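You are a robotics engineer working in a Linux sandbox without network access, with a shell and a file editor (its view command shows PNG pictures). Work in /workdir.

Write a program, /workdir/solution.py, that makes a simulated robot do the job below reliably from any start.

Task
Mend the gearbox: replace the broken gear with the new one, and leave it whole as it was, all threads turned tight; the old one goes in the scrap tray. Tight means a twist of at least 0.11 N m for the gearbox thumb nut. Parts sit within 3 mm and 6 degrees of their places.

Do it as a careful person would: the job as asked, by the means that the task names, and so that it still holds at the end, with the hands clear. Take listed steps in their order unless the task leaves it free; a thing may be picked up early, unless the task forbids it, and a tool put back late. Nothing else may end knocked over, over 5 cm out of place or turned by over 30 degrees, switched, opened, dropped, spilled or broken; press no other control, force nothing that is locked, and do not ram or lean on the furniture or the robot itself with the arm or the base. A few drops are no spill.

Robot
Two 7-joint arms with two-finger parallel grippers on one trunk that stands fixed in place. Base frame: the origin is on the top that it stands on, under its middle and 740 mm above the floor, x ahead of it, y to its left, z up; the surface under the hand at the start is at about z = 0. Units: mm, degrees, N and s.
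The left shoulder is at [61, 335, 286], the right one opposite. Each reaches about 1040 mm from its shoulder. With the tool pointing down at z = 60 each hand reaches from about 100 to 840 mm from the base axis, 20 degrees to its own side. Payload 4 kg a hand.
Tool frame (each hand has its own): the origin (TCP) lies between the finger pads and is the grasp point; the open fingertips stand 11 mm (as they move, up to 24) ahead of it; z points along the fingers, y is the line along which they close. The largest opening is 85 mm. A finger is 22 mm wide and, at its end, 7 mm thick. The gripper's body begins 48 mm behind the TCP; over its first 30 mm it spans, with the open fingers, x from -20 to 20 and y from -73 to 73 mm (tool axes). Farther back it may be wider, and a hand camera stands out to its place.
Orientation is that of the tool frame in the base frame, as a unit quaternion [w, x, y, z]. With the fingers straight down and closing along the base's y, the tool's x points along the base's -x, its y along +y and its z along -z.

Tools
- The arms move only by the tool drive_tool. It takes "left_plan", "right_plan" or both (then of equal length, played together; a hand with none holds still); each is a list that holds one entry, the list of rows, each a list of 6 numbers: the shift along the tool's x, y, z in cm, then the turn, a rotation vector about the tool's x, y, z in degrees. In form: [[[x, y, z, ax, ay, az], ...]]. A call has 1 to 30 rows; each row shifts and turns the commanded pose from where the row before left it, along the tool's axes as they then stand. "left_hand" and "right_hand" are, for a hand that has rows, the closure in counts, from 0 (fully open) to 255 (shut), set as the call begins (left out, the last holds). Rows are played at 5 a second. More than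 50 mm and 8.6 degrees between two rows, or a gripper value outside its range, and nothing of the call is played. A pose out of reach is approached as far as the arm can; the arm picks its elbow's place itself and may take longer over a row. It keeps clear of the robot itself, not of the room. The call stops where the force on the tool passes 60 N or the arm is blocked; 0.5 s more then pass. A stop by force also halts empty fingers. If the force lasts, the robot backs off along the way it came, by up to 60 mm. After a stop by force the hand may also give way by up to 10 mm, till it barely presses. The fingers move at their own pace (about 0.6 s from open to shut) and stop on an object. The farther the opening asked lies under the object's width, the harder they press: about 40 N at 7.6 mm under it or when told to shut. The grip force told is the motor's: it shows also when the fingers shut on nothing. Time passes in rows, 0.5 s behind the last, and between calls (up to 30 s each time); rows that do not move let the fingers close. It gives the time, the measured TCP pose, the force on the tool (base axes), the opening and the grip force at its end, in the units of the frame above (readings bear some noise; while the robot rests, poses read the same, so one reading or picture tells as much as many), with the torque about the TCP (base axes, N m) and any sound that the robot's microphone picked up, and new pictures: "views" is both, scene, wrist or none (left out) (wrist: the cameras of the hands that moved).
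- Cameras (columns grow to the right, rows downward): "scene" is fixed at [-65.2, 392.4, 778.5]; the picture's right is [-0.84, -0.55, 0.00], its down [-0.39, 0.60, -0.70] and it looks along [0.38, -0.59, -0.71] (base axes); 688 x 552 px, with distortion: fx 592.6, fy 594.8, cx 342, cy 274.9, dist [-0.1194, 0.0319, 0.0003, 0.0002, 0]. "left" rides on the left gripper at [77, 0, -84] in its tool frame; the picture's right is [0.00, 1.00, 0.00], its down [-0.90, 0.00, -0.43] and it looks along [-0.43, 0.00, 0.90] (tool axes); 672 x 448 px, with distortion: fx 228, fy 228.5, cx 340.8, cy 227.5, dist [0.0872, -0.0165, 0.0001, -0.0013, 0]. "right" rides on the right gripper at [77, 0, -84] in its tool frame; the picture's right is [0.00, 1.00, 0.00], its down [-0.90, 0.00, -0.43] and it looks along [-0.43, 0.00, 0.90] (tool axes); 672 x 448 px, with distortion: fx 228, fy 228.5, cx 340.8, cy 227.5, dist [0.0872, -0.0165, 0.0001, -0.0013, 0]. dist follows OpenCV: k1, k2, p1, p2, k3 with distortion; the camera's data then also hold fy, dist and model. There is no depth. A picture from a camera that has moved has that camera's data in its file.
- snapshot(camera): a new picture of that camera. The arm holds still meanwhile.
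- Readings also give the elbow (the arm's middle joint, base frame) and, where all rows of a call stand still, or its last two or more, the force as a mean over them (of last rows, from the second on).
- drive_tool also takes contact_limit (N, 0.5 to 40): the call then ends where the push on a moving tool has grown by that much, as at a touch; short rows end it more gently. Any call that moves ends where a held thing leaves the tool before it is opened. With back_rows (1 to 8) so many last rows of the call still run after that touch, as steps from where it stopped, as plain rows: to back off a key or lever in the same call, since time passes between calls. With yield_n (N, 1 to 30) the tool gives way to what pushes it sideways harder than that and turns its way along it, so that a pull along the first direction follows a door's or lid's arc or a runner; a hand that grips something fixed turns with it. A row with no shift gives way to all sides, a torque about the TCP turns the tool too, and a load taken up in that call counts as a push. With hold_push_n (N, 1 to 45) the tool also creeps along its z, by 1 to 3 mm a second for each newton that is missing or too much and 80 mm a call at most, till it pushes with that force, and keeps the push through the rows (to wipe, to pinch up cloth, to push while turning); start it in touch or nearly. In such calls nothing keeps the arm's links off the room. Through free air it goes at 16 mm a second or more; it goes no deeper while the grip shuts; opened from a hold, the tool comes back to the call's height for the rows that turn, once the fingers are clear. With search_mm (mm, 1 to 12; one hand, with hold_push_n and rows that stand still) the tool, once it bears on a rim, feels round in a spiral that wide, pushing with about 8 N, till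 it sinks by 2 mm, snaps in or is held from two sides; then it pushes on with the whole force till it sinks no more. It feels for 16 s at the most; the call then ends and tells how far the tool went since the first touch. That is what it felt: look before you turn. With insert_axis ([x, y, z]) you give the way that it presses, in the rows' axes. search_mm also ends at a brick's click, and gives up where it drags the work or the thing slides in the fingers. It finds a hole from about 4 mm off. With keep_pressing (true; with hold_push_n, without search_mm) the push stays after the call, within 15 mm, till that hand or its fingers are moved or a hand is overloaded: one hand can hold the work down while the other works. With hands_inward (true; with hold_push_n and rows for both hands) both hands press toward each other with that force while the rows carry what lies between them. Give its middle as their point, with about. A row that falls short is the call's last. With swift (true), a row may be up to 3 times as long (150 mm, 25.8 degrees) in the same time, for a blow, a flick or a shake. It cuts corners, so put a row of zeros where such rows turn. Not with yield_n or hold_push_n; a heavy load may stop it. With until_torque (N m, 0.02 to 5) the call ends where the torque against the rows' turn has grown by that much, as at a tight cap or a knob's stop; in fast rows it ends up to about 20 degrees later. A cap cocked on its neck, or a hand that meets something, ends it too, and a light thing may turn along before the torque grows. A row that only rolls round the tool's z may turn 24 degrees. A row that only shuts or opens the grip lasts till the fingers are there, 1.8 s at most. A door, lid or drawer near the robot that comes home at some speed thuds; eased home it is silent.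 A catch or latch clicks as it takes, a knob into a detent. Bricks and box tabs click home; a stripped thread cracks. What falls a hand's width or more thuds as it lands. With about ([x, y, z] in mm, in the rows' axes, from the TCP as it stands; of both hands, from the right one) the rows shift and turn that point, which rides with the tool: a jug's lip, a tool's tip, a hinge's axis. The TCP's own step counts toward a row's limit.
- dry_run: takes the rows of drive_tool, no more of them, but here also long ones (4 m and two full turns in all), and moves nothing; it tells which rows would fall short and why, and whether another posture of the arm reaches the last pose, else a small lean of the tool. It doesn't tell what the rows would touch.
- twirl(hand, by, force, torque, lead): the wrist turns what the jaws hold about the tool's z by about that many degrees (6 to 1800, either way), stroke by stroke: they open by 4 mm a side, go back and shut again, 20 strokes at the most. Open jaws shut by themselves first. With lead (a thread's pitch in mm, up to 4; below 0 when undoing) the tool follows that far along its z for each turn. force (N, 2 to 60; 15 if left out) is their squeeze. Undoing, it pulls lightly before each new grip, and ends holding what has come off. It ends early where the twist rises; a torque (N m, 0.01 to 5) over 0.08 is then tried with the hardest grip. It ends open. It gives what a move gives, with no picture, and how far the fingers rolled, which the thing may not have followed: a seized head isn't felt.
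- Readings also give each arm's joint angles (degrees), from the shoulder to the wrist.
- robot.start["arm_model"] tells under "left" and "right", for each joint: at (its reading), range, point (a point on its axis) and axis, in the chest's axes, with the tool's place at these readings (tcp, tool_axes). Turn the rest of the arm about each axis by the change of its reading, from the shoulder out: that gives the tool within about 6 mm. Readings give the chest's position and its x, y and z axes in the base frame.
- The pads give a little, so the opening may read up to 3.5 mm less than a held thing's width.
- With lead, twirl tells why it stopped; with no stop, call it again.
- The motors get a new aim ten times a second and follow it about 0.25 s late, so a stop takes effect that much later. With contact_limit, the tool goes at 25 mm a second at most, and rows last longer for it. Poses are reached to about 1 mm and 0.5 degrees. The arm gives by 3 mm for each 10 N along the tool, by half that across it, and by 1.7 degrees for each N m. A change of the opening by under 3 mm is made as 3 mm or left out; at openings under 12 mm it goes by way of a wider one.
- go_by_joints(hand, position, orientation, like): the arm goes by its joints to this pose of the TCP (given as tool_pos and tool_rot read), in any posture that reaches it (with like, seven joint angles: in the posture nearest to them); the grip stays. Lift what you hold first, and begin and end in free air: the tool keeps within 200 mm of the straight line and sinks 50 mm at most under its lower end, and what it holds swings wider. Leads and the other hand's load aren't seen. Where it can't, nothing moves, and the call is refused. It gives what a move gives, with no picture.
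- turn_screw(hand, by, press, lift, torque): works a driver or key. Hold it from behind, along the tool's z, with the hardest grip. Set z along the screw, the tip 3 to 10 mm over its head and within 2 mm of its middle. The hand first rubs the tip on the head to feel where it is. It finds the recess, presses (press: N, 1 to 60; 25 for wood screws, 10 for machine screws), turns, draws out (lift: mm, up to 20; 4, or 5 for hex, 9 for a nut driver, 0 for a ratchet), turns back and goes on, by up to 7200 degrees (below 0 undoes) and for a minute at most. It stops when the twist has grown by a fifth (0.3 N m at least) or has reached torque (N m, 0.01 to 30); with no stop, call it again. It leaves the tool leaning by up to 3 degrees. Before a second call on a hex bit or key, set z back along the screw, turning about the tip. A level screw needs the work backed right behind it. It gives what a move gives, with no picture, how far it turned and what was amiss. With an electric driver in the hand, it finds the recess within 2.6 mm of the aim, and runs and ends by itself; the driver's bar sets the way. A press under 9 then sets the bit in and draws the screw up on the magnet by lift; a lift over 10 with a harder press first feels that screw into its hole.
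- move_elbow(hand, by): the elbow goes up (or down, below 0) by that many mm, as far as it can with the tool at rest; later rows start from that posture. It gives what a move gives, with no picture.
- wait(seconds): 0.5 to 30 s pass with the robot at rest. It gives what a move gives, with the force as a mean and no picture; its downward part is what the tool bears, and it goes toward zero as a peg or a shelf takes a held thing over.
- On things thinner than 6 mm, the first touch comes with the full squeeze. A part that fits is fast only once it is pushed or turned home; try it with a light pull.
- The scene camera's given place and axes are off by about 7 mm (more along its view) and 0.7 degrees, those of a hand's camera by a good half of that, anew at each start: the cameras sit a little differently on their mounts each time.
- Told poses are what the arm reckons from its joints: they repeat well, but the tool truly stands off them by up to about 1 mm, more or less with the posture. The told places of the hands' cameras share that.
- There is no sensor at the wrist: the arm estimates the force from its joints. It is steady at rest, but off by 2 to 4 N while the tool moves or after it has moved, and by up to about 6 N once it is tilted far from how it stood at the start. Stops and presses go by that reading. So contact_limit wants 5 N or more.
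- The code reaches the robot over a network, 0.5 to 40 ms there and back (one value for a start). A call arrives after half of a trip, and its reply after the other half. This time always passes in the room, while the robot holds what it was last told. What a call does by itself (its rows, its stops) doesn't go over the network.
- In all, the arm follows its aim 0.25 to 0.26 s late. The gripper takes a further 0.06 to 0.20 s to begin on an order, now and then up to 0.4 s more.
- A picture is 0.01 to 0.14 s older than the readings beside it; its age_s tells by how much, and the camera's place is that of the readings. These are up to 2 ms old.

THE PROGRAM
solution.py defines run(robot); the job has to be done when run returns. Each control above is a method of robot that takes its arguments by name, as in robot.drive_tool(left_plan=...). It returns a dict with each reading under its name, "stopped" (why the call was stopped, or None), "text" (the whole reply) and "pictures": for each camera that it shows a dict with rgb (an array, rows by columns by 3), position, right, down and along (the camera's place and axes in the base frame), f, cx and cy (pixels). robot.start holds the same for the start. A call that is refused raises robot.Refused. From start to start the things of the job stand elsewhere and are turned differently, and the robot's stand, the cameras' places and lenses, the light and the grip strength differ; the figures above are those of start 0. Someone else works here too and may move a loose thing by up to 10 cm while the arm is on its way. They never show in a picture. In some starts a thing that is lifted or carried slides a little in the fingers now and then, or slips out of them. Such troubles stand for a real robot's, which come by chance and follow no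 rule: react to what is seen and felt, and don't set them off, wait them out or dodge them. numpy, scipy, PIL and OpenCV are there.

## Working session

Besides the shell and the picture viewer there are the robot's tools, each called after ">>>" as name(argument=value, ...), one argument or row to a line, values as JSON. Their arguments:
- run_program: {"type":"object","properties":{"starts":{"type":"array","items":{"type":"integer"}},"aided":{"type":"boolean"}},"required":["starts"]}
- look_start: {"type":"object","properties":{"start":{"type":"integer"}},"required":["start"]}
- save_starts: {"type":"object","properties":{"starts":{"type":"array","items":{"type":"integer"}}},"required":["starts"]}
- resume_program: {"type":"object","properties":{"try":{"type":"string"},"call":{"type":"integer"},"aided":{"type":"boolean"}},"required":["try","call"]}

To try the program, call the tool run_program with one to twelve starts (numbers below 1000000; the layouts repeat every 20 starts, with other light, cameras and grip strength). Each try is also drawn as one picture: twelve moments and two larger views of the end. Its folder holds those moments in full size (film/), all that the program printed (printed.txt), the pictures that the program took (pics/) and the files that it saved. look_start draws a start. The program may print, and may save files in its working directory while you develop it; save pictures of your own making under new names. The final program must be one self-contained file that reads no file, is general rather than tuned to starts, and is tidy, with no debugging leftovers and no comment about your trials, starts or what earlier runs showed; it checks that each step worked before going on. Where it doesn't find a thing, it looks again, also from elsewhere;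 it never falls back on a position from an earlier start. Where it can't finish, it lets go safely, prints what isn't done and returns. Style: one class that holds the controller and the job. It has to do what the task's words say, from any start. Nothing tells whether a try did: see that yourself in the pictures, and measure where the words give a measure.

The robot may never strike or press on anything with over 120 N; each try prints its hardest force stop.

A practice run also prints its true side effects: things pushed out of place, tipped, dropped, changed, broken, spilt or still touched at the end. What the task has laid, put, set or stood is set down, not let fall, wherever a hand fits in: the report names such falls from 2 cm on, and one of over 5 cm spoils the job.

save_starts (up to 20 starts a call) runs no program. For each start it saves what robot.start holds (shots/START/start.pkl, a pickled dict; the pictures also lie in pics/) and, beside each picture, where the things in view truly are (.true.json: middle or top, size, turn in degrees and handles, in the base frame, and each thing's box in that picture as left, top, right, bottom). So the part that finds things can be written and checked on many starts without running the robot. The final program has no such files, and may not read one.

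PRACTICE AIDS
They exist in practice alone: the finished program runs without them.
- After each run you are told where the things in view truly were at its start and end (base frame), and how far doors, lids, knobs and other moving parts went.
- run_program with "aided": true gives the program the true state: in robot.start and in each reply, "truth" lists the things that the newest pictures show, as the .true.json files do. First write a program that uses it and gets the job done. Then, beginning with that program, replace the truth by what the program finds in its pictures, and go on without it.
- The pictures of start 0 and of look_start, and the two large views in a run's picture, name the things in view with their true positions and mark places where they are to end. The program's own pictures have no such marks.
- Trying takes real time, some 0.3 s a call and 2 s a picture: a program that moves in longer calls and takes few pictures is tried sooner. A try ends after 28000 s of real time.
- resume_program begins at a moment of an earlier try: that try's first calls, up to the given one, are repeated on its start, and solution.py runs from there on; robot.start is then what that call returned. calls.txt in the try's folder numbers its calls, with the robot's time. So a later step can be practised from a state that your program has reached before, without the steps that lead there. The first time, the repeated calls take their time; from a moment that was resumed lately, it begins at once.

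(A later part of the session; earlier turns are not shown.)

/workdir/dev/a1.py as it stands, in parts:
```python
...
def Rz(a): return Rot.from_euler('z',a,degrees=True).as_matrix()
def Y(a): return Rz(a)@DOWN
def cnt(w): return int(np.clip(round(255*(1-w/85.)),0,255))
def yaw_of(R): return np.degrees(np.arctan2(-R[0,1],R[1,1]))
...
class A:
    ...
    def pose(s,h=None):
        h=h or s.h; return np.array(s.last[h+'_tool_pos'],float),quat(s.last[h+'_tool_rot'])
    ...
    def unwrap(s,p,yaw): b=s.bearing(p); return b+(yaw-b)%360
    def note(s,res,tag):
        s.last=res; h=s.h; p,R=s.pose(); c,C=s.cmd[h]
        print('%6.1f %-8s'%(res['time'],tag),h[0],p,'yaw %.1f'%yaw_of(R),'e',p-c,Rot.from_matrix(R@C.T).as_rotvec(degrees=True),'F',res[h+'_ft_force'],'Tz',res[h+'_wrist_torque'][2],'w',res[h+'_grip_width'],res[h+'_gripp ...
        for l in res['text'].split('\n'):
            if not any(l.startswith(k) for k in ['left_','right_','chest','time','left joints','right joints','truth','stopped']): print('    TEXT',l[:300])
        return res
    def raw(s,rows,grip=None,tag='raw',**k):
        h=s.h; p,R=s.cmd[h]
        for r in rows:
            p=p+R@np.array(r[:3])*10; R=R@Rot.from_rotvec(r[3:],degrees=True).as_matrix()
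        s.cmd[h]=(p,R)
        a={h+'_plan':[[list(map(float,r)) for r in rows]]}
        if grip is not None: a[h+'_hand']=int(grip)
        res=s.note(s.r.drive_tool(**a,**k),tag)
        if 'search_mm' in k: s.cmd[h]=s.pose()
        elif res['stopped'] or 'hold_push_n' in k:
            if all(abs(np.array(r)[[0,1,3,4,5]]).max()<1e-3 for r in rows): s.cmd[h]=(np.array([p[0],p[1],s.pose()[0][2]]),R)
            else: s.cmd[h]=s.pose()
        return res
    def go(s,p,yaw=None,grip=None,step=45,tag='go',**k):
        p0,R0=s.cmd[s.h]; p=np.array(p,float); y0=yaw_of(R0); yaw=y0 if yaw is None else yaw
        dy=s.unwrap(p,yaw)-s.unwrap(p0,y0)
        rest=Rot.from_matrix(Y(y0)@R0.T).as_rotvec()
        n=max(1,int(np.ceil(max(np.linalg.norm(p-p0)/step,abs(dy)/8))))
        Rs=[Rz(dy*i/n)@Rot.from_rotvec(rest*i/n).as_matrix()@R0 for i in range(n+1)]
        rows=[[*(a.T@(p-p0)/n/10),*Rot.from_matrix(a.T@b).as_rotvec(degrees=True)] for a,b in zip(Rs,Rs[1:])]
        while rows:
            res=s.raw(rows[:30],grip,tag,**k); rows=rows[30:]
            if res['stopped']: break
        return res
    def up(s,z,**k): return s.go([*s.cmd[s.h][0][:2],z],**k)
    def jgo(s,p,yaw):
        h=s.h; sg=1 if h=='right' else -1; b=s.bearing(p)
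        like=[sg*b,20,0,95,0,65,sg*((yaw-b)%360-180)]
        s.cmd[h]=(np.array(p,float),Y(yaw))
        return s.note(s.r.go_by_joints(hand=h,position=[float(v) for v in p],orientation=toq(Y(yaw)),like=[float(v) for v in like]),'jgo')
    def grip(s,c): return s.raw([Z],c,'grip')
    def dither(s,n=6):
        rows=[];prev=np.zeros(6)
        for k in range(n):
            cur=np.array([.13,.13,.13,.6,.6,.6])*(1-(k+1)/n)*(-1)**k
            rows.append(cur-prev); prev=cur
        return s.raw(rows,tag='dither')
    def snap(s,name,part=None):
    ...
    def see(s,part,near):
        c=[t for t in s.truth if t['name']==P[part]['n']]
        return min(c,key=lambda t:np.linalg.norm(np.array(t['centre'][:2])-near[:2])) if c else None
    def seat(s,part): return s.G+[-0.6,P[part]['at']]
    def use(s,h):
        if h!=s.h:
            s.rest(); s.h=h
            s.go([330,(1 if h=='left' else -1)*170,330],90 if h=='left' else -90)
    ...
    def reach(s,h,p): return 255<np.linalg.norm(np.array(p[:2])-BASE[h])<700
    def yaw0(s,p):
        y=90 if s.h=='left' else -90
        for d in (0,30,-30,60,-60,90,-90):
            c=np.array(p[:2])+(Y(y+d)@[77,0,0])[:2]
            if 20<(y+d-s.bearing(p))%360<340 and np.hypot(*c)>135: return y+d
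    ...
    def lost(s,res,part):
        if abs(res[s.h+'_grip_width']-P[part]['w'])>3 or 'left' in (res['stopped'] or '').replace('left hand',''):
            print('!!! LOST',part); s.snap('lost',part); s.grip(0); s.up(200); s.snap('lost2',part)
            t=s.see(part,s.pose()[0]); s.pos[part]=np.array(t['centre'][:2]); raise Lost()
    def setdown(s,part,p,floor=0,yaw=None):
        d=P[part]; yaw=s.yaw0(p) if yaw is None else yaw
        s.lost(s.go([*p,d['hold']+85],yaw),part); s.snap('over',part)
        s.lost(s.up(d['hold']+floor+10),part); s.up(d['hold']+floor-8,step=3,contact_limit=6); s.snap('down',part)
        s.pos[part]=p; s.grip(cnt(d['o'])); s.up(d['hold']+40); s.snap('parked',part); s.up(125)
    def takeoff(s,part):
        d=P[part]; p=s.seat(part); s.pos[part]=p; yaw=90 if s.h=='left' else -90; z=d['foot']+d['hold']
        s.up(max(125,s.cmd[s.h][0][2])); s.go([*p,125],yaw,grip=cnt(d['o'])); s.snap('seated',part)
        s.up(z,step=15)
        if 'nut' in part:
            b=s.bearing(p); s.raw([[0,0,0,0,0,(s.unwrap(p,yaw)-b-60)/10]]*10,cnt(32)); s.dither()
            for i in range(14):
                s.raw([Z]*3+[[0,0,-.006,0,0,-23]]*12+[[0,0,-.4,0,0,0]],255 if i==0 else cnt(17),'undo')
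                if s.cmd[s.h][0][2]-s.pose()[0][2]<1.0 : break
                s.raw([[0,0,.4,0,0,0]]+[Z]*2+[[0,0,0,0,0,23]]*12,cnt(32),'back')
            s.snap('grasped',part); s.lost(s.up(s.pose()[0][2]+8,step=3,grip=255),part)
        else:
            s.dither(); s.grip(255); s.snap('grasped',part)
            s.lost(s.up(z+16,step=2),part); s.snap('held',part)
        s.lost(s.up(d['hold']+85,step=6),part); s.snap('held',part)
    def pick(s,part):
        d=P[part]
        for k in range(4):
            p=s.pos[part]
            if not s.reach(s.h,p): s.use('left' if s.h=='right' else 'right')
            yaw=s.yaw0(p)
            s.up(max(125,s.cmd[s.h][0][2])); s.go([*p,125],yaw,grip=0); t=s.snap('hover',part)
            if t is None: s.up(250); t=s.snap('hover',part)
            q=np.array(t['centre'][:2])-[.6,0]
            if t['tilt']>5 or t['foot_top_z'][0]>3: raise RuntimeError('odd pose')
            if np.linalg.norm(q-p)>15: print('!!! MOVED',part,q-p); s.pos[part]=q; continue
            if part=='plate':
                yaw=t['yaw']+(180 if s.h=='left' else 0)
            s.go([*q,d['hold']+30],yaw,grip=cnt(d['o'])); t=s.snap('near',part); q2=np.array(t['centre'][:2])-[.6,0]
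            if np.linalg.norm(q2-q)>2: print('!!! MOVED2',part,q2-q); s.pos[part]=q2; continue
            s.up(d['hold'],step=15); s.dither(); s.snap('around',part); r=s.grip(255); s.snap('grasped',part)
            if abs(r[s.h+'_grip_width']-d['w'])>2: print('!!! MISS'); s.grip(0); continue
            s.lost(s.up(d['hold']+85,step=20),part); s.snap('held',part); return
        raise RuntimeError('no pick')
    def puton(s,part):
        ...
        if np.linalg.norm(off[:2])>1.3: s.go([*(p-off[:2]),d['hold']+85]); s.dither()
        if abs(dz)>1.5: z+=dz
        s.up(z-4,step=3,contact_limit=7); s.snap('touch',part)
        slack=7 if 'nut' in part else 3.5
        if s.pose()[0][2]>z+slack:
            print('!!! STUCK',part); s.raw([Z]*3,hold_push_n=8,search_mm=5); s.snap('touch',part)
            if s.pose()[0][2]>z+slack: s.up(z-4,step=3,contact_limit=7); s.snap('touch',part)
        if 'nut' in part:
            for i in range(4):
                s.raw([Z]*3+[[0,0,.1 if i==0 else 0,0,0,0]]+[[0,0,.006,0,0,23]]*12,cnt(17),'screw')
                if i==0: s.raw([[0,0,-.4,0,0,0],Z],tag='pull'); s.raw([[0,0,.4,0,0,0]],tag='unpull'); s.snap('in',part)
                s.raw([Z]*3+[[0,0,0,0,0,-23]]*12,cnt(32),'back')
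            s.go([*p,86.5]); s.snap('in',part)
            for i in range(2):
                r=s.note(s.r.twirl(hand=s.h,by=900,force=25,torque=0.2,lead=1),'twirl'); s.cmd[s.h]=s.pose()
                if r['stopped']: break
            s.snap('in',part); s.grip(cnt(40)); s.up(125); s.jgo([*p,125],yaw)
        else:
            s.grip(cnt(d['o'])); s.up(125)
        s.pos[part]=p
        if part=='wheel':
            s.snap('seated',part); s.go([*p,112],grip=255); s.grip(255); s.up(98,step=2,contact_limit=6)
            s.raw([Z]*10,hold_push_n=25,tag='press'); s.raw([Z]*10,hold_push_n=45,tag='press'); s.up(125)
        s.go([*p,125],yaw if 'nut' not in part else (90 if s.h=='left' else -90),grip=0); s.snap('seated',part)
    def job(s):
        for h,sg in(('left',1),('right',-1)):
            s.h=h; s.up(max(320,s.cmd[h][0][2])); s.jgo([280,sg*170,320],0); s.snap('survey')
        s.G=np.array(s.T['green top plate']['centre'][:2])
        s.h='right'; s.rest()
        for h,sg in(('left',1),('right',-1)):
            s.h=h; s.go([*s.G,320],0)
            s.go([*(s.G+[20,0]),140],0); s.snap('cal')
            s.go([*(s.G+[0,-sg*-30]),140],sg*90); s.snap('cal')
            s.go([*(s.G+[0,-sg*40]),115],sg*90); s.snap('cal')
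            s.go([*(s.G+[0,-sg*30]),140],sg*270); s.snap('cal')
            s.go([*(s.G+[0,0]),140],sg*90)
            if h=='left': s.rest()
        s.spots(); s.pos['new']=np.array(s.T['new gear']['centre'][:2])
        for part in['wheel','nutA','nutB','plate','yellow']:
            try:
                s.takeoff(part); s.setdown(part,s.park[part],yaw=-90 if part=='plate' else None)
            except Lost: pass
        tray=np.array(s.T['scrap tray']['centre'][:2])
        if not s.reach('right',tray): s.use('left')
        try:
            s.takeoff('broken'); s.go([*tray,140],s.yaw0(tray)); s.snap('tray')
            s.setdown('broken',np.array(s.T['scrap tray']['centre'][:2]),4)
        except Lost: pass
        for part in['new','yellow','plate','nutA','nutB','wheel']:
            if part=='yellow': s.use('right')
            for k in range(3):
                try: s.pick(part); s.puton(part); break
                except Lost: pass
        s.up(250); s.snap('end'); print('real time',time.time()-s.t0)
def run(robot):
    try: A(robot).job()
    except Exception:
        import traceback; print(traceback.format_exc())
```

```bash
cd /workdir/dev && python3 - <<'E'
s=open('a1.py').read()
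old=s[s.index("    def raw(s,rows"):s.index("    def up(s,z")]
new='''    def raw(s,rows,grip=None,tag='raw',**k):
        h=s.h; p,R=s.cmd[h]; rows=[[*np.round(r[:3],2),*np.round(r[3:],1)] for r in rows]
        for r in rows:
            p=p+R@np.array(r[:3])*10; R=R@Rot.from_rotvec(r[3:],degrees=True).as_matrix()
        p0=s.cmd[h][0]; s.cmd[h]=(p,R)
        a={h+'_plan':[[list(map(float,r)) for r in rows]]}
        if grip is not None: a[h+'_hand']=int(grip)
        res=s.note(s.r.drive_tool(**a,**k),tag)
        if 'search_mm' in k or 'measured one' in (res['stopped'] or ''): s.cmd[h]=s.pose()
        elif res['stopped'] or 'hold_push_n' in k:
            if np.linalg.norm((p-p0)[:2])<.3: s.cmd[h]=(np.array([p[0],p[1],s.pose()[0][2]]),R)
            else: s.cmd[h]=s.pose()
        return res
    def go(s,p,yaw=None,grip=None,step=45,tag='go',**k):
        p0,R0=s.cmd[s.h]; p=np.array(p,float); y0=yaw_of(R0); yaw=y0 if yaw is None else yaw
        dy=s.unwrap(p,yaw)-s.unwrap(p0,y0)
        rest=Rot.from_matrix(Y(y0)@R0.T).as_rotvec()
        n=max(1,int(np.ceil(max(np.linalg.norm(p-p0)/step,abs(dy)/8))))
        rows=[]; q,Q=p0,R0
        for i in range(1,n+1):
            Ri=Rz(dy*i/n)@Rot.from_rotvec(rest*i/n).as_matrix()@R0
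            sh=np.round(Q.T@(p0+(p-p0)*i/n-q)/10,2); tu=np.round(Rot.from_matrix(Q.T@Ri).as_rotvec(degrees=True),1)
            rows.append([*sh,*tu]); q=q+Q@sh*10; Q=Q@Rot.from_rotvec(tu,degrees=True).as_matrix()
        while rows:
            res=s.raw(rows[:30],grip,tag,**k); rows=rows[30:]
            if res['stopped']: break
        return res
    def syncz(s): s.cmd[s.h][0][2]=s.pose()[0][2]
'''
s=s.replace(old,new)
s=s.replace('''            cur=np.array([.13,.13,.13,.6,.6,.6])*(1-(k+1)/n)*(-1)**k
            rows.append(cur-prev); prev=cur
        return s.raw(rows,tag='dither')''','''            cur=np.array([.03,.03,.03,.1,.1,.1])*(n-1-k)*(-1)**k
            rows.append(cur-prev); prev=cur
        c=s.cmd[s.h][0].copy(); r=s.raw(rows,tag='dither')
        e=s.pose()[0]-s.cmd[s.h][0]
        if np.abs(e).max()>1:
            print('   resync'); s.cmd[s.h]=(s.cmd[s.h][0]+e*(abs(e)>.7),s.cmd[s.h][1]); s.go(c)
        return r''')
s=s.replace("s.pos[part]=p; s.grip(cnt(d['o'])); s.up(d['hold']+40);","s.pos[part]=p; s.grip(cnt(d['o'])); s.up(d['hold']+40); s.syncz();")
old=s[s.index("            for i in range(14):"):s.index("            s.snap('grasped',part); s.lost(s.up(s.pose()")]
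s=s.replace(old,'''            for i in range(14):
                f0=s.last[s.h+'_ft_force'][2]
                r=s.raw([Z]*3+[[0,0,-.01*(j%3>0),0,0,-23] for j in range(12)]+[[0,0,-.4,0,0,0]],255,'undo')
                if s.cmd[s.h][0][2]-s.pose()[0][2]<1.6 and r[s.h+'_ft_force'][2]-f0>-5: break
                s.raw([[0,0,.4,0,0,0]]+[Z]*2+[[0,0,0,0,0,23]]*12,cnt(32),'back')
''')
old=s[s.index("            for i in range(4):\n                s.raw([Z]*3+[[0,0,.1"):s.index("        else:\n            s.grip(cnt(d['o'])); s.up(125)")]
s=s.replace(old,'''            def nut(r): return [t['yaw'] for t in r['truth'] if 'nut' in t['name'] and abs(t['centre'][1]-p[1])<5 and t['centre'][2]>50][:1]
            def sweep(g):
                s.raw([Z]*3,g,'grip'); L=[]; 
                for j in range(12):
                    r=s.r.drive_tool(**{s.h+'_plan':[[[0,0,0,0,0,3]]]}); L.append(r[s.h+'_wrist_torque'][2])
                    s.cmd[s.h]=(s.cmd[s.h][0],s.cmd[s.h][1]@Rz(3))
                s.last=r; print('   SWEEP',g,np.round(L,2).tolist(),'mean %.3f'%np.mean(L[3:]),nut(r)); return np.mean(L[3:])
            for i in range(12):
                dz=max(0,min(.8,s.cmd[s.h][0][2]-86.3)); k=int(round(dz*10))
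                r=s.raw([Z]*3+[[0,0,.1 if i==0 else 0,0,0,0]]+[[0,0,.01*(j<k),0,0,23] for j in range(12)],cnt(17),'screw'); print('   NUT',nut(r))
                if i==0: s.raw([[0,0,-.4,0,0,0],Z],tag='pull'); s.raw([[0,0,.4,0,0,0]],tag='unpull'); s.snap('in',part)
                s.raw([Z]*3+[[0,0,0,0,0,-23]]*12,cnt(32),'back')
                if i==0: s.go([*p,s.cmd[s.h][0][2]]); s.dither()
                if i>=7:
                    a=sweep(cnt(32)); b=sweep(255); s.snap('in',part)
                    s.raw([Z]*3+[[0,0,0,0,0,-18]]*4,cnt(32),'back')
                    if b-a>.15: break
            s.grip(cnt(40)); s.up(125)
''')
s=s.replace("s.raw([Z]*10,hold_push_n=25,tag='press'); s.raw([Z]*10,hold_push_n=45,tag='press'); s.up(125)",
 "s.raw([Z]*10,hold_push_n=25,tag='press'); s.raw([Z]*10,hold_push_n=45,tag='press'); s.up(140); s.syncz(); s.up(125)")
old=s[s.index("        for part in['wheel','nutA','nutB','plate','yellow']:\n            try:"):s.index("        for part in['new','yellow','plate','nutA'")]
s=s.replace(old,'''        tray=np.array(s.T['scrap tray']['centre'][:2])
        for part in['wheel','nutA','nutB','plate','yellow','broken']:
            if part=='broken' and not s.reach('right',tray): s.use('left')
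            on=True
            for k in range(3):
                try:
                    s.takeoff(part) if on else s.pick(part)
                    if part=='broken':
                        s.lost(s.go([*tray,140],s.yaw0(tray)),part); s.snap('tray'); s.setdown('broken',np.array(s.T['scrap tray']['centre'][:2]),4)
                    else: s.setdown(part,s.park[part],yaw=-90 if part=='plate' else None)
                    break
                except Lost:
                    t=s.see(part,s.pos[part]); on=np.linalg.norm(s.pos[part]-s.seat(part))<3
                    if not on and(t['tilt']>5 or t['foot_top_z'][0]>5): raise RuntimeError('odd pose')
                    if not on and part!='broken': break
''')
s=s.replace("s.snap('lost',part); s.grip(0); s.up(200); s.snap('lost2',part)","s.pos[part]=s.pose()[0][:2]; s.snap('lost',part); s.grip(0); s.up(200); s.snap('lost2',part)")
s=s.replace("if t['tilt']>5 or t['foot_top_z'][0]>3: raise","if t['tilt']>5 or t['foot_top_z'][0]>5: raise")
open('a2.py','w').write(s); open('../solution.py','w').write(s)
import ast; ast.parse(s)
E
```

```text
(no output)
```

>>> run_program(
  starts=[1,3,4,5,6,7,8,9,11,12,14,15],
  aided=true,
)

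```text
start 1: the program ran to its end; ended at 702 s after 422 calls; force stops 0; side effects: none; picture: runs/015_start1/film.png
truly, at the start (base frame, mm): steel pinion middle [338.0, 38.0, 49.0], turned -90.0 degrees; new gear middle [127.0, -64.0, 18.0], turned -155.0 degrees; yellow gear middle [338.0, -38.0, 40.0], turned -90.0 degrees; green top plate middle [338.0, 0.0, 55.0], turned -90.0 degrees; gearbox thumb nut middle [338.0, 89.0, 66.0], turned -90.0 degrees; gearbox thumb nut middle [338.0, -89.0, 66.0], turned -90.0 degrees; red handwheel middle [338.0, 38.0, 74.0], turned -90.0 degrees; broken gear middle [338.0, 0.0, 40.0], turned -90.0 degrees; leaflet middle [546.0, 13.0, 133.0], turned -95.0 degrees; brass pole middle [428.0, 299.0, 47.0], turned -90.0 degrees; brass pole middle [428.0, 337.0, 47.0], turned -90.0 degrees; white horse middle [358.0, 344.0, 22.0], turned -97.0 degrees; brass pole middle [428.0, 375.0, 47.0], turned -90.0 degrees; white horse middle [303.0, 340.0, 22.0], turned -87.0 degrees; pole block middle [428.0, 375.0, 7.0], turned -90.0 degrees; brass pole middle [428.0, 413.0, 47.0], turned -90.0 degrees
truly, at the end (base frame, mm): steel pinion middle [338.0, 38.0, 49.0], turned -92.0 degrees; new gear middle [338.0, 0.0, 40.0], turned -155.0 degrees; yellow gear middle [338.0, -38.0, 40.0], turned -90.0 degrees; green top plate middle [338.0, 0.0, 55.0], turned -90.0 degrees; gearbox thumb nut middle [338.0, 89.0, 66.0], turned -69.0 degrees; gearbox thumb nut middle [338.0, -89.0, 66.0], turned -64.0 degrees; red handwheel middle [338.0, 38.0, 74.0], turned -90.0 degrees; broken gear middle [185.0, -215.0, 22.0], turned -90.0 degrees; scrap tray top [186.0, -215.0, 4.0], turned -57.0 degrees;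 leaflet middle [546.0, 13.0, 133.0], turned -95.0 degrees; brass pole middle [428.0, 451.0, 47.0], turned -90.0 degrees; brass pole middle [428.0, 413.0, 47.0], turned -90.0 degrees; brass pole middle [428.0, 299.0, 47.0], turned -90.0 degrees; leaflet middle [577.0, 590.0, 133.0], turned -90.0 degrees; brass pole middle [428.0, 375.0, 47.0], turned -90.0 degrees; brass pole middle [428.0, 337.0, 47.0], turned -90.0 degrees
 w 47.9 39.3 j [-66  -8] 
 684.7 dither   r [337.3  38.5 114.9] yaw -90.0 e [-0.1  0.4 -0.1] [ 0.2  0.  -0. ] F [-0.7, -0.4, -1.3] Tz 0.02 w 47.9 39.7 j [-66  -8] 
    TRUTH 101 over wheel [337.0, 38.0, 95.0] -90.0 tilt 0 in tool [-0.6 -0.3 19.9]
 687.0 go       r [337.1  38.8  94.7] yaw -90.0 e [-0.3  0.7  5.7] [ 0.2  0.  -0. ] F [0.7, -0.7, -0.4] Tz 0.03 w 47.9 39.2 j [-64  -9] stopped in row 9 (right hand): the force on the tool changed by as much as was asked; the commanded pose now lies on the row's line, as far along as the tool got
    TRUTH 102 touch wheel [337.0, 38.0, 75.0] -90.0 tilt 0 in tool [-0.9 -0.1 19.7]
 688.0 grip     r [337.1  38.8  94.7] yaw -90.0 e [-0.3  0.7  0. ] [ 0.2  0.  -0. ] F [0.8, -0.8, -0.9] Tz 0.03 w 63.7 0.0 j [-64  -9] 
 688.9 go       r [337.5  38.5 125.2] yaw -90.0 e [0.1 0.4 0.2] [ 0.2 -0.1 -0. ] F [1.0, -0.9, -1.2] Tz 0.07 w 63.7 0.1 j [-66  -7] 
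    TRUTH 103 seated wheel [337.0, 38.0, 75.0] -90.0 tilt 0 in tool [-0.7 -0.6 50.2]
 690.2 go       r [336.7  38.3 112. ] yaw -90.0 e [-0.7  0.2  0. ] [ 0.   0.2 -0. ] F [0.9, -1.7, -0.6] Tz 0.12 w 0.0 32.1 j [-65  -7] 
 691.0 grip     r [336.8  38.3 112.1] yaw -90.0 e [-0.6  0.2  0.1] [ 0.1  0.1 -0. ] F [0.9, -1.7, -0.5] Tz 0.12 w 0.0 31.9 j [-65  -7] 
 692.8 go       r [337.3  39.1 105. ] yaw -90.0 e [-0.1  1.   7. ] [ 0.1  0.1 -0. ] F [0.3, -1.8, 0.3] Tz 0.14 w 0.0 29.9 j [-64  -8] stopped in row 6 (right hand): the force on the tool changed by as much as was asked; the commanded pose now lies on the row's line, as far along as the tool got
 695.3 press    r [337.8  39.7 103.6] yaw -90.0 e [ 0.4  1.6 -1.4] [ 0.  -0.3 -0. ] F [0.0, -4.6, 24.1] Tz 0.15 w 0.0 29.5 j [-64  -8] 
    TEXT heard: snap
 697.8 press    r [338.1  40.1 103.4] yaw -90.0 e [ 0.7  2.  -0.2] [-0.2 -0.5 -0. ] F [-2.6, -9.6, 44.6] Tz 0.1 w 0.0 29.7 j [-64  -8] 
 698.6 go       r [337.4  38.5 117. ] yaw -90.0 e [  0.    0.4 -23. ] [ 0.2 -0.2 -0. ] F [-0.1, 0.5, -0.3] Tz -0.06 w 0.0 31.8 j [-64  -7] 
 699.3 go       r [337.8  38.3 125.7] yaw -90.2 e [0.4 0.2 0.7] [ 0.2 -0.2 -0.2] F [-0.9, 0.0, -0.2] Tz 0.06 w 0.0 32.0 j [-65  -6] 
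 700.6 go       r [337.4  38.1 125.3] yaw -90.2 e [0.  0.  0.3] [ 0.2 -0.2 -0.2] F [-0.6, -0.2, -0.5] Tz 0.09 w 85.3 0.1 j [-65  -6] 
    TRUTH 104 seated wheel [338.0, 38.0, 74.0] -90.0 tilt 0 in tool [-0.2  0.5 51.3]
 702.0 go       r [337.1  38.4 250.9] yaw -90.0 e [-0.3  0.3  0.9] [ 0.1 -0.1 -0. ] F [-0.7, 0.5, -0.2] Tz 0.02 w 85.3 0.0 j [-73   2] 
real time 844.7995731830597

start 3: the program ran to its end; ended at 748 s after 459 calls; force stops 0; side effects: none; picture: runs/015_start3/film.png
truly, at the start (base frame, mm): new gear middle [112.0, 13.0, 18.0], turned 110.0 degrees; yellow gear middle [288.0, -38.0, 40.0], turned -90.0 degrees; green top plate middle [288.0, 0.0, 55.0], turned -90.0 degrees; gearbox thumb nut middle [288.0, 89.0, 66.0], turned -90.0 degrees; gearbox thumb nut middle [288.0, -89.0, 66.0], turned -90.0 degrees; red handwheel middle [288.0, 38.0, 74.0], turned -90.0 degrees; broken gear middle [288.0, 0.0, 40.0], turned -90.0 degrees; scrap tray top [190.0, -240.0, 4.0], turned 16.0 degrees; brass pole middle [378.0, 299.0, 47.0], turned -90.0 degrees; leaflet middle [518.0, -71.0, 133.0], turned -86.0 degrees; brass pole middle [378.0, 337.0, 47.0], turned -90.0 degrees; brass pole middle [378.0, 375.0, 47.0], turned -90.0 degrees; white horse middle [308.0, 345.0, 22.0], turned -97.0 degrees; pole block middle [378.0, 375.0, 7.0], turned -90.0 degrees; brass pole middle [378.0, 413.0, 47.0], turned -90.0 degrees; white horse middle [253.0, 340.0, 22.0], turned -87.0 degrees
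truly, at the end (base frame, mm): steel pinion middle [288.0, 38.0, 49.0], turned -89.0 degrees; new gear middle [288.0, 0.0, 40.0], turned 80.0 degrees; yellow gear middle [288.0, -38.0, 40.0], turned -90.0 degrees; green top plate middle [287.0, -1.0, 55.0], turned -90.0 degrees; gearbox thumb nut middle [288.0, 89.0, 66.0], turned -63.0 degrees; gearbox thumb nut middle [288.0, -89.0, 66.0], turned -93.0 degrees; red handwheel middle [288.0, 38.0, 74.0], turned -90.0 degrees; broken gear middle [191.0, -241.0, 22.0], turned -90.0 degrees; scrap tray top [190.0, -240.0, 4.0], turned 16.0 degrees; leaflet middle [518.0, -71.0, 133.0], turned -86.0 degrees; leaflet middle [527.0, 590.0, 133.0], turned -90.0 degrees; brass pole middle [378.0, 299.0, 47.0], turned -90.0 degrees; brass pole middle [378.0, 451.0, 47.0], turned -90.0 degrees; white horse middle [308.0, 345.0, 22.0], turned -97.0 degrees; scrap tray middle [190.0, -240.0, 12.0], turned 16.0 degrees; pole block middle [378.0, 375.0, 7.0], turned -90.0 degrees
w 48.0 45.6 j [-65 -14] 
 729.6 dither   r [286.6  38.3 114.4] yaw -90.0 e [-0.8  0.2 -0.6] [-0.2 -0.1 -0. ] F [1.4, -0.8, -1.0] Tz 0.16 w 48.0 45.7 j [-65 -14] 
    TRUTH 102 over wheel [286.0, 38.0, 96.0] -90.0 tilt 0 in tool [-0.2 -0.6 18.4]
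 732.1 go       r [287.9  38.4  93.7] yaw -90.0 e [0.5 0.3 4.7] [-0.2 -0.1 -0. ] F [1.4, -0.7, 0.2] Tz 0.17 w 48.0 45.6 j [-63 -15] stopped in row 9 (right hand): the force on the tool changed by as much as was asked; the commanded pose now lies on the row's line, as far along as the tool got
    TRUTH 103 touch wheel [287.0, 38.0, 75.0] -90.0 tilt 0 in tool [-0.3 -0.9 18.7]
 733.3 grip     r [286.5  38.2  93.6] yaw -90.0 e [-0.9  0.1 -0.1] [-0.2 -0.1 -0. ] F [0.4, -0.2, 0.5] Tz 0.15 w 64.4 0.1 j [-63 -15] 
 734.8 go       r [285.9  38.7 124.5] yaw -90.0 e [-1.5  0.6 -0.5] [-0.2 -0.1 -0. ] F [0.3, 0.4, -0.1] Tz 0.29 w 64.4 0.1 j [-65 -13] 
    TRUTH 104 seated wheel [288.0, 38.0, 75.0] -90.0 tilt 0 in tool [-0.5  2.  49.5]
 736.1 go       r [286.3  38.5 110.7] yaw -90.0 e [-1.1  0.4 -1.3] [-0.  -0.3 -0. ] F [0.5, -1.2, -0.2] Tz 0.31 w 0.0 37.2 j [-64 -14] 
 736.9 grip     r [286.3  38.5 110.8] yaw -90.2 e [-1.1  0.4 -1.2] [-0.  -0.3 -0.2] F [0.5, -1.2, -0.2] Tz 0.32 w 0.0 37.6 j [-64 -14] 
 738.5 go       r [286.4  38.8 106. ] yaw -90.0 e [-1.   0.7  8. ] [-0.  -0.3 -0. ] F [0.5, -0.6, 0.7] Tz 0.1 w 0.0 35.8 j [-63 -14] stopped in row 6 (right hand): the force on the tool changed by as much as was asked; the commanded pose now lies on the row's line, as far along as the tool got
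 741.1 press    r [286.1  39.2 104.4] yaw -90.2 e [-1.3  1.1 -1.6] [-0.2 -0.3 -0.2] F [-0.2, -4.7, 24.5] Tz 0.18 w 0.0 36.4 j [-62 -14] 
    TEXT heard: snap
 743.6 press    r [286.1  39.3 104.2] yaw -90.0 e [-1.3  1.2 -0.2] [-0.2 -0.6 -0. ] F [-1.6, -9.7, 44.5] Tz 0.18 w 0.0 35.7 j [-62 -14] 
 744.4 go       r [285.9  38.7 119. ] yaw -90.0 e [ -1.5   0.6 -21. ] [ 0.1 -0.2 -0. ] F [-0.1, -0.8, -2.0] Tz 0.2 w 0.0 37.1 j [-64 -13] 
 745.1 go       r [285.8  38.6 124.9] yaw -90.0 e [-1.6  0.5 -0.1] [ 0.1 -0.2 -0. ] F [1.5, -0.3, -1.3] Tz 0.16 w 0.0 36.6 j [-64 -12] 
 746.4 go       r [285.8  38.5 124.9] yaw -90.0 e [-1.6  0.4 -0.1] [ 0.1 -0.2 -0. ] F [1.4, -0.3, -1.3] Tz 0.17 w 84.8 0.1 j [-64 -12] 
    TRUTH 105 seated wheel [288.0, 38.0, 74.0] -90.0 tilt 0 in tool [-0.6  2.  50.9]
 747.6 go       r [285.9  39.  250.5] yaw -90.0 e [-1.5  0.9  0.5] [ 0.1 -0.1 -0. ] F [-0.4, -0.2, -1.1] Tz 0.21 w 84.8 0.1 j [-73  -3] 
real time 883.607316493988

start 4: the program ran to its end; ended at 723 s after 431 calls; force stops 0; side effects: none; picture: runs/015_start4/film.png
truly, at the start (base frame, mm): steel pinion middle [388.0, -12.0, 49.0], turned -90.0 degrees; new gear middle [280.0, 198.0, 18.0], turned 179.0 degrees; yellow gear middle [388.0, -88.0, 40.0], turned -90.0 degrees; green top plate middle [388.0, -50.0, 55.0], turned -90.0 degrees; gearbox thumb nut middle [388.0, 39.0, 66.0], turned -90.0 degrees; gearbox thumb nut middle [388.0, -139.0, 66.0], turned -90.0 degrees; red handwheel middle [388.0, -12.0, 74.0], turned -90.0 degrees; broken gear middle [388.0, -50.0, 40.0], turned -90.0 degrees; scrap tray top [187.0, -115.0, 4.0], turned -98.0 degrees; brass pole middle [478.0, 249.0, 47.0], turned -90.0 degrees; brass pole middle [478.0, 287.0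, 47.0], turned -90.0 degrees; white horse middle [408.0, 294.0, 22.0], turned -97.0 degrees; white horse middle [353.0, 289.0, 22.0], turned -87.0 degrees; brass pole middle [478.0, 325.0, 47.0], turned -90.0 degrees; leaflet middle [583.0, -64.0, 133.0], turned -78.0 degrees; brass pole middle [478.0, 363.0, 47.0], turned -90.0 degrees
truly, at the end (base frame, mm): steel pinion middle [388.0, -12.0, 49.0], turned -90.0 degrees; new gear middle [388.0, -50.0, 40.0], turned 178.0 degrees; yellow gear middle [388.0, -88.0, 40.0], turned -90.0 degrees; green top plate middle [388.0, -51.0, 55.0], turned -90.0 degrees; gearbox thumb nut middle [388.0, 39.0, 66.0], turned -64.0 degrees; gearbox thumb nut middle [388.0, -139.0, 66.0], turned -67.0 degrees; red handwheel middle [388.0, -12.0, 74.0], turned -90.0 degrees; broken gear middle [187.0, -116.0, 22.0], turned -90.0 degrees; scrap tray top [187.0, -115.0, 4.0], turned -98.0 degrees; leaflet middle [583.0, -64.0, 133.0], turned -78.0 degrees; scrap tray middle [187.0, -115.0, 12.0], turned -98.0 degrees; brass pole middle [478.0, 249.0, 47.0], turned -90.0 degrees; leaflet middle [627.0, 540.0, 133.0], turned -90.0 degrees; brass pole middle [478.0, 325.0, 47.0], turned -90.0 degrees; white horse middle [353.0, 289.0, 22.0], turned -87.0 degrees; brass pole middle [478.0, 287.0, 47.0], turned -90.0 degrees
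 j [-64   2] 
 705.8 dither   r [387.4 -11.6 114.2] yaw -89.8 e [ 0.   0.3 -0.8] [-0.  -0.2  0.2] F [0.8, 0.9, 0.9] Tz -0.07 w 48.0 46.6 j [-64   2] 
    TRUTH 101 over wheel [387.0, -11.0, 95.0] -90.0 tilt 0 in tool [ 0.6 -0.5 19.2]
 708.1 go       r [387.1 -11.7  93.6] yaw -89.8 e [-0.3  0.2  4.6] [-0.  -0.2  0.2] F [0.2, 1.5, 0.9] Tz -0.23 w 48.0 46.6 j [-62   1] stopped in row 9 (right hand): the force on the tool changed by as much as was asked; the commanded pose now lies on the row's line, as far along as the tool got
    TRUTH 102 touch wheel [387.0, -12.0, 75.0] -90.0 tilt 0 in tool [-0.3 -0.2 18.6]
 709.4 grip     r [387.1 -11.7  93.6] yaw -89.8 e [-0.3  0.2  0. ] [-0.  -0.2  0.2] F [-0.1, 1.8, 0.1] Tz -0.22 w 64.7 0.1 j [-62   1] 
 710.1 go       r [386.9 -11.6 125.5] yaw -89.8 e [-0.5  0.3  0.5] [ 0.1 -0.2  0.2] F [-0.4, 0.7, -0.7] Tz -0.13 w 64.7 0.0 j [-64   4] 
    TRUTH 103 seated wheel [387.0, -12.0, 75.0] -90.0 tilt 0 in tool [-0.5 -0.1 50.5]
 711.4 go       r [386.5 -11.7 111.8] yaw -89.8 e [-0.9  0.2 -0.2] [-0.2 -0.2  0.2] F [0.4, 1.0, 0.5] Tz -0.21 w 0.0 35.0 j [-62   3] 
 712.1 grip     r [386.6 -11.7 112. ] yaw -89.8 e [-0.8  0.2  0. ] [-0.2 -0.2  0.2] F [0.4, 1.0, 0.5] Tz -0.22 w 0.0 35.4 j [-62   3] 
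 713.7 go       r [386.5 -11.6 104.9] yaw -89.8 e [-0.9  0.3  6.9] [-0.2 -0.2  0.2] F [0.3, 1.2, 1.8] Tz -0.05 w 0.0 37.1 j [-62   2] stopped in row 5 (right hand): the force on the tool changed by as much as was asked; the commanded pose now lies on the row's line, as far along as the tool got
 716.2 press    r [387.7 -11.2 104.3] yaw -89.9 e [ 0.3  0.7 -0.6] [-0.1 -0.6  0.1] F [-2.9, -2.7, 26.3] Tz -0.07 w 0.0 37.3 j [-61   2] 
 718.8 press    r [387.9 -11.3 103.4] yaw -89.8 e [ 0.5  0.6 -0.9] [-0.2 -0.9  0.2] F [-3.5, -7.8, 44.7] Tz -0.03 w 0.0 36.9 j [-61   2] 
    TEXT heard: snap
 719.5 go       r [387.3 -11.7 118.5] yaw -89.9 e [ -0.1   0.2 -21.5] [-0.  -0.2  0.1] F [0.6, -0.3, -1.8] Tz -0.16 w 0.0 34.4 j [-62   4] 
 720.2 go       r [387.3 -11.8 124.8] yaw -89.9 e [-0.1  0.1 -0.2] [-0.  -0.2  0.1] F [0.2, 0.1, -1.4] Tz -0.12 w 0.0 34.8 j [-63   4] 
 721.6 go       r [387.3 -11.8 124.7] yaw -89.9 e [-0.1  0.1 -0.3] [-0.2 -0.2  0.1] F [0.2, 0.1, -1.4] Tz -0.11 w 84.6 0.1 j [-63   4] 
    TRUTH 104 seated wheel [388.0, -12.0, 74.0] -90.0 tilt 0 in tool [-0.1  0.6 50.7]
 722.8 go       r [386.6 -11.2 250.6] yaw -89.9 e [-0.8  0.7  0.6] [ 0.1 -0.2  0.1] F [0.2, 1.7, -0.9] Tz -0.25 w 84.6 0.2 j [-70  12] 
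real time 838.9438660144806

start 5: the program ran to its end; ended at 708 s after 431 calls; force stops 0; side effects: none; picture: runs/015_start5/film.png
truly, at the start (base frame, mm): new gear middle [177.0, -116.0, 18.0], turned -29.0 degrees; yellow gear middle [388.0, -88.0, 40.0], turned -90.0 degrees; green top plate middle [388.0, -50.0, 55.0], turned -90.0 degrees; gearbox thumb nut middle [388.0, 39.0, 66.0], turned -90.0 degrees; gearbox thumb nut middle [388.0, -139.0, 66.0], turned -90.0 degrees; red handwheel middle [388.0, -12.0, 74.0], turned -90.0 degrees; broken gear middle [388.0, -50.0, 40.0], turned -90.0 degrees; scrap tray top [280.0, -268.0, 4.0], turned -166.0 degrees; leaflet middle [569.0, -159.0, 133.0], turned -89.0 degrees; brass pole middle [478.0, 249.0, 47.0], turned -90.0 degrees; brass pole middle [478.0, 287.0, 47.0], turned -90.0 degrees; brass pole middle [478.0, 325.0, 47.0], turned -90.0 degrees; white horse middle [408.0, 294.0, 22.0], turned -97.0 degrees; scrap tray middle [280.0, -268.0, 12.0], turned -166.0 degrees; pole block middle [478.0, 325.0, 7.0], turned -90.0 degrees; brass pole middle [478.0, 363.0, 47.0], turned -90.0 degrees
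truly, at the end (base frame, mm): steel pinion middle [388.0, -12.0, 49.0], turned -88.0 degrees; new gear middle [388.0, -50.0, 40.0], turned -29.0 degrees; yellow gear middle [388.0, -88.0, 40.0], turned -90.0 degrees; green top plate middle [387.0, -50.0, 55.0], turned -90.0 degrees; gearbox thumb nut middle [388.0, 39.0, 66.0], turned -61.0 degrees; gearbox thumb nut middle [388.0, -139.0, 66.0], turned -65.0 degrees; red handwheel middle [388.0, -12.0, 74.0], turned -90.0 degrees; broken gear middle [279.0, -268.0, 22.0], turned -90.0 degrees; scrap tray top [280.0, -268.0, 4.0], turned -166.0 degrees; leaflet middle [569.0, -159.0, 133.0], turned -89.0 degrees; brass pole middle [478.0, 401.0, 47.0], turned -90.0 degrees; leaflet middle [627.0, 540.0, 133.0], turned -90.0 degrees; brass pole middle [478.0, 363.0, 47.0], turned -90.0 degrees; white horse middle [403.0, 394.0, 22.0], turned -86.0 degrees; brass pole middle [478.0, 325.0, 47.0], turned -90.0 degrees; scrap tray middle [280.0, -268.0, 12.0], turned -166.0 degrees
      r [389.7 -12.2 114.4] yaw -90.2 e [ 0.8  0.1 -0.6] [ 0.1  0.2 -0.2] F [0.0, 2.0, -1.3] Tz 0.15 w 48.0 36.7 j [-72  -2] 
 690.2 dither   r [389.3 -11.7 114.4] yaw -90.1 e [ 0.4  0.6 -0.6] [ 0.   0.  -0.1] F [-0.5, 0.9, -1.9] Tz 0.17 w 48.0 36.8 j [-72  -2] 
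 692.7 go       r [389.  -11.9  93.6] yaw -90.1 e [0.1 0.4 4.6] [ 0.   0.  -0.1] F [-0.1, 1.3, 0.7] Tz 0.11 w 48.0 36.6 j [-70  -4] stopped in row 9 (right hand): the force on the tool changed by as much as was asked; the commanded pose now lies on the row's line, as far along as the tool got
    TRUTH 102 touch wheel [388.0, -11.0, 75.0] -90.0 tilt 0 in tool [ 0.9 -1.  18.6]
 693.6 grip     r [388.9 -11.9  93.5] yaw -90.1 e [-0.   0.4 -0.1] [ 0.   0.  -0.1] F [0.1, 1.6, 0.0] Tz 0.11 w 64.0 0.1 j [-70  -4] 
 694.3 go       r [389.5 -12.2 125.1] yaw -90.1 e [0.6 0.1 0.1] [ 0.  -0.2 -0.1] F [-0.2, 2.1, -2.0] Tz 0.03 w 64.0 0.1 j [-72  -1] 
    TRUTH 103 seated wheel [388.0, -11.0, 75.0] -90.0 tilt 0 in tool [ 1.2 -1.6 50.1]
 695.5 go       r [387.5 -11.4 111.9] yaw -90.2 e [ 0.1  0.5 -0.1] [ 0.   0.  -0.2] F [1.4, 1.0, 0.9] Tz 0.04 w 0.0 27.1 j [-70  -2] 
 696.2 grip     r [387.5 -11.4 112.1] yaw -90.2 e [0.1 0.5 0.1] [ 0.   0.  -0.2] F [1.4, 1.0, 1.0] Tz 0.05 w 0.0 27.2 j [-70  -2] 
 698.1 go       r [387.1 -11.3 105.3] yaw -90.2 e [-0.3  0.6  7.3] [ 0.   0.  -0.2] F [0.7, 1.0, 0.5] Tz 0.13 w 0.0 27.0 j [-71  -3] stopped in row 7 (right hand): the force on the tool changed by as much as was asked; the commanded pose now lies on the row's line, as far along as the tool got
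 700.6 press    r [387.8 -10.4 104.8] yaw -90.2 e [ 0.4  1.5 -0.5] [-0.1 -0.2 -0.2] F [-4.0, -3.5, 24.8] Tz 0.11 w 0.0 27.0 j [-70  -3] 
 703.2 press    r [387.4 -10.7 103.6] yaw -90.2 e [-0.   1.2 -1.2] [-0.2 -0.4 -0.2] F [-6.4, -7.9, 43.9] Tz 0.1 w 0.0 26.6 j [-70  -3] 
    TEXT heard: snap
 703.9 go       r [388.1 -11.4 118.4] yaw -90.2 e [  0.7   0.5 -21.6] [ 0.1 -0.1 -0.2] F [1.1, 2.1, -1.6] Tz 0.06 w 0.0 27.8 j [-71  -2] 
 704.6 go       r [388.2 -11.7 125.3] yaw -90.2 e [0.8 0.2 0.3] [ 0.2  0.  -0.2] F [0.5, 1.6, -1.8] Tz -0.05 w 0.0 27.3 j [-71  -1] 
 706.3 go       r [388.3 -11.6 125.3] yaw -90.2 e [0.9 0.3 0.3] [ 0.2  0.  -0.2] F [0.5, 1.6, -1.8] Tz -0.07 w 85.2 0.1 j [-71  -1] 
    TRUTH 104 seated wheel [388.0, -12.0, 74.0] -90.0 tilt 0 in tool [-0.5 -0.3 51.3]
 708.1 go       r [387.9 -11.4 249.7] yaw -90.2 e [ 0.5  0.5 -0.3] [ 0.1  0.1 -0.2] F [0.4, 1.6, -1.6] Tz 0.08 w 85.2 0.1 j [-80   6] 
real time 821.96621966362

start 6: the program ran to its end; ended at 730 s after 453 calls; force stops 0; side effects: none; picture: runs/015_start6/film.png
truly, at the start (base frame, mm): new gear middle [131.0, 141.0, 18.0], turned 118.0 degrees; yellow gear middle [388.0, -38.0, 40.0], turned -90.0 degrees; green top plate middle [388.0, 0.0, 55.0], turned -90.0 degrees; gearbox thumb nut middle [388.0, 89.0, 66.0], turned -90.0 degrees; gearbox thumb nut middle [388.0, -89.0, 66.0], turned -90.0 degrees; red handwheel middle [388.0, 38.0, 74.0], turned -90.0 degrees; broken gear middle [388.0, 0.0, 40.0], turned -90.0 degrees; scrap tray top [279.0, -171.0, 4.0], turned -109.0 degrees; brass pole middle [478.0, 299.0, 47.0], turned -90.0 degrees; leaflet middle [602.0, -51.0, 133.0], turned -100.0 degrees; brass pole middle [478.0, 337.0, 47.0], turned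 -90.0 degrees; brass pole middle [478.0, 375.0, 47.0], turned -90.0 degrees; white horse middle [408.0, 344.0, 22.0], turned -97.0 degrees; brass pole middle [478.0, 413.0, 47.0], turned -90.0 degrees; pole block middle [478.0, 375.0, 7.0], turned -90.0 degrees; white horse middle [353.0, 339.0, 22.0], turned -87.0 degrees
truly, at the end (base frame, mm): new gear middle [388.0, 0.0, 40.0], turned 119.0 degrees; yellow gear middle [388.0, -38.0, 40.0], turned -90.0 degrees; green top plate middle [387.0, 0.0, 55.0], turned -90.0 degrees; gearbox thumb nut middle [388.0, 89.0, 66.0], turned -72.0 degrees; gearbox thumb nut middle [388.0, -89.0, 66.0], turned -66.0 degrees; red handwheel middle [388.0, 38.0, 74.0], turned -90.0 degrees; broken gear middle [279.0, -171.0, 22.0], turned -90.0 degrees; scrap tray top [279.0, -171.0, 4.0], turned -109.0 degrees; leaflet middle [602.0, -51.0, 133.0], turned -100.0 degrees; scrap tray middle [279.0, -171.0, 12.0], turned -109.0 degrees; brass pole middle [478.0, 451.0, 47.0], turned -90.0 degrees; brass pole middle [478.0, 413.0, 47.0], turned -90.0 degrees; brass pole middle [478.0, 299.0, 47.0], turned -90.0 degrees; brass pole middle [478.0, 375.0, 47.0], turned -90.0 degrees; white horse middle [403.0, 444.0, 22.0], turned -86.0 degrees; brass pole middle [478.0, 337.0, 47.0], turned -90.0 degrees
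8] yaw -90.0 e [-0.3  0.3 -0.2] [ 0.1  0.1 -0. ] F [-1.3, -1.5, -2.2] Tz 0.04 w 47.9 40.3 j [-66   0] 
 712.1 dither   r [388.9  38.7 115.3] yaw -90.2 e [0.2 0.2 0.3] [-0.   0.  -0.2] F [0.2, -0.4, -3.3] Tz -0.06 w 47.9 40.6 j [-66  -1] 
 714.5 go       r [388.7  38.3  94.1] yaw -90.1 e [ 0.  -0.2  5.1] [-0.   0.  -0.1] F [-0.3, -0.1, -1.3] Tz 0.09 w 47.9 40.7 j [-64  -2] stopped in row 9 (right hand): the force on the tool changed by as much as was asked; the commanded pose now lies on the row's line, as far along as the tool got
    TRUTH 105 touch wheel [388.0, 39.0, 75.0] -90.0 tilt 1 in tool [ 0.7 -0.7 19.1]
 715.6 grip     r [388.7  38.3  94. ] yaw -90.1 e [ 0.  -0.2 -0.1] [-0.   0.  -0.1] F [0.0, -0.1, -1.8] Tz 0.08 w 63.5 0.1 j [-64  -2] 
 716.4 go       r [388.3  38.3 124.9] yaw -90.2 e [-0.4 -0.2 -0.1] [ 0.1 -0.1 -0.2] F [0.1, 1.2, -1.9] Tz -0.09 w 63.5 0.1 j [-66   0] 
    TRUTH 106 seated wheel [388.0, 38.0, 75.0] -90.0 tilt 0 in tool [-0.4 -0.4 49.9]
 717.6 go       r [387.6  38.6 111.7] yaw -90.2 e [ 0.2  0.5 -0.3] [-0.   0.  -0.2] F [1.1, 0.8, -0.7] Tz -0.08 w 0.0 32.4 j [-65   0] 
 718.3 grip     r [387.6  38.6 111.8] yaw -90.2 e [ 0.2  0.5 -0.2] [-0.   0.  -0.2] F [1.0, 0.8, -0.8] Tz -0.09 w 0.0 32.0 j [-65   0] 
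 720.1 go       r [387.2  38.7 104.9] yaw -90.2 e [-0.2  0.6  6.9] [-0.2  0.  -0.2] F [0.1, 0.3, 0.0] Tz -0.04 w 0.0 30.9 j [-64  -1] stopped in row 6 (right hand): the force on the tool changed by as much as was asked; the commanded pose now lies on the row's line, as far along as the tool got
 722.6 press    r [387.4  39.1 103.9] yaw -90.2 e [ 0.  1. -1.] [-0.1 -0.2 -0.2] F [-4.6, -4.2, 26.2] Tz -0.08 w 0.0 30.9 j [-64  -1] 
 725.1 press    r [387.3  39.1 103.1] yaw -90.2 e [-0.1  1.  -0.8] [-0.2 -0.4 -0.2] F [-6.2, -8.2, 43.9] Tz -0.03 w 0.0 31.2 j [-63  -1] 
    TEXT heard: snap
 726.0 go       r [388.1  38.2 116.2] yaw -90.1 e [  0.7   0.1 -23.8] [ 0.1  0.1 -0.1] F [-1.1, -0.5, -1.7] Tz -0.16 w 0.0 32.1 j [-64   1] 
 726.7 go       r [386.9  37.8 125.7] yaw -90.2 e [-0.5 -0.3  0.7] [ 0.1  0.1 -0.2] F [0.2, 0.6, -2.2] Tz -0.23 w 0.0 32.3 j [-64   1] 
 728.2 go       r [386.9  38.  125.4] yaw -90.2 e [-0.5 -0.1  0.4] [ 0.1  0.1 -0.2] F [0.1, 0.7, -2.3] Tz -0.24 w 85.1 0.1 j [-64   1] 
    TRUTH 107 seated wheel [388.0, 38.0, 74.0] -90.0 tilt 0 in tool [-0.1  1.2 51.4]
 729.5 go       r [387.8  38.3 250.7] yaw -90.2 e [0.4 0.2 0.7] [ 0.2  0.1 -0.2] F [0.3, -1.2, -1.2] Tz -0.04 w 85.1 0.1 j [-71   8] 
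real time 873.3954122066498

start 7: the program ran to its end; ended at 706 s after 439 calls; force stops 0; side effects: none; picture: runs/015_start7/film.png
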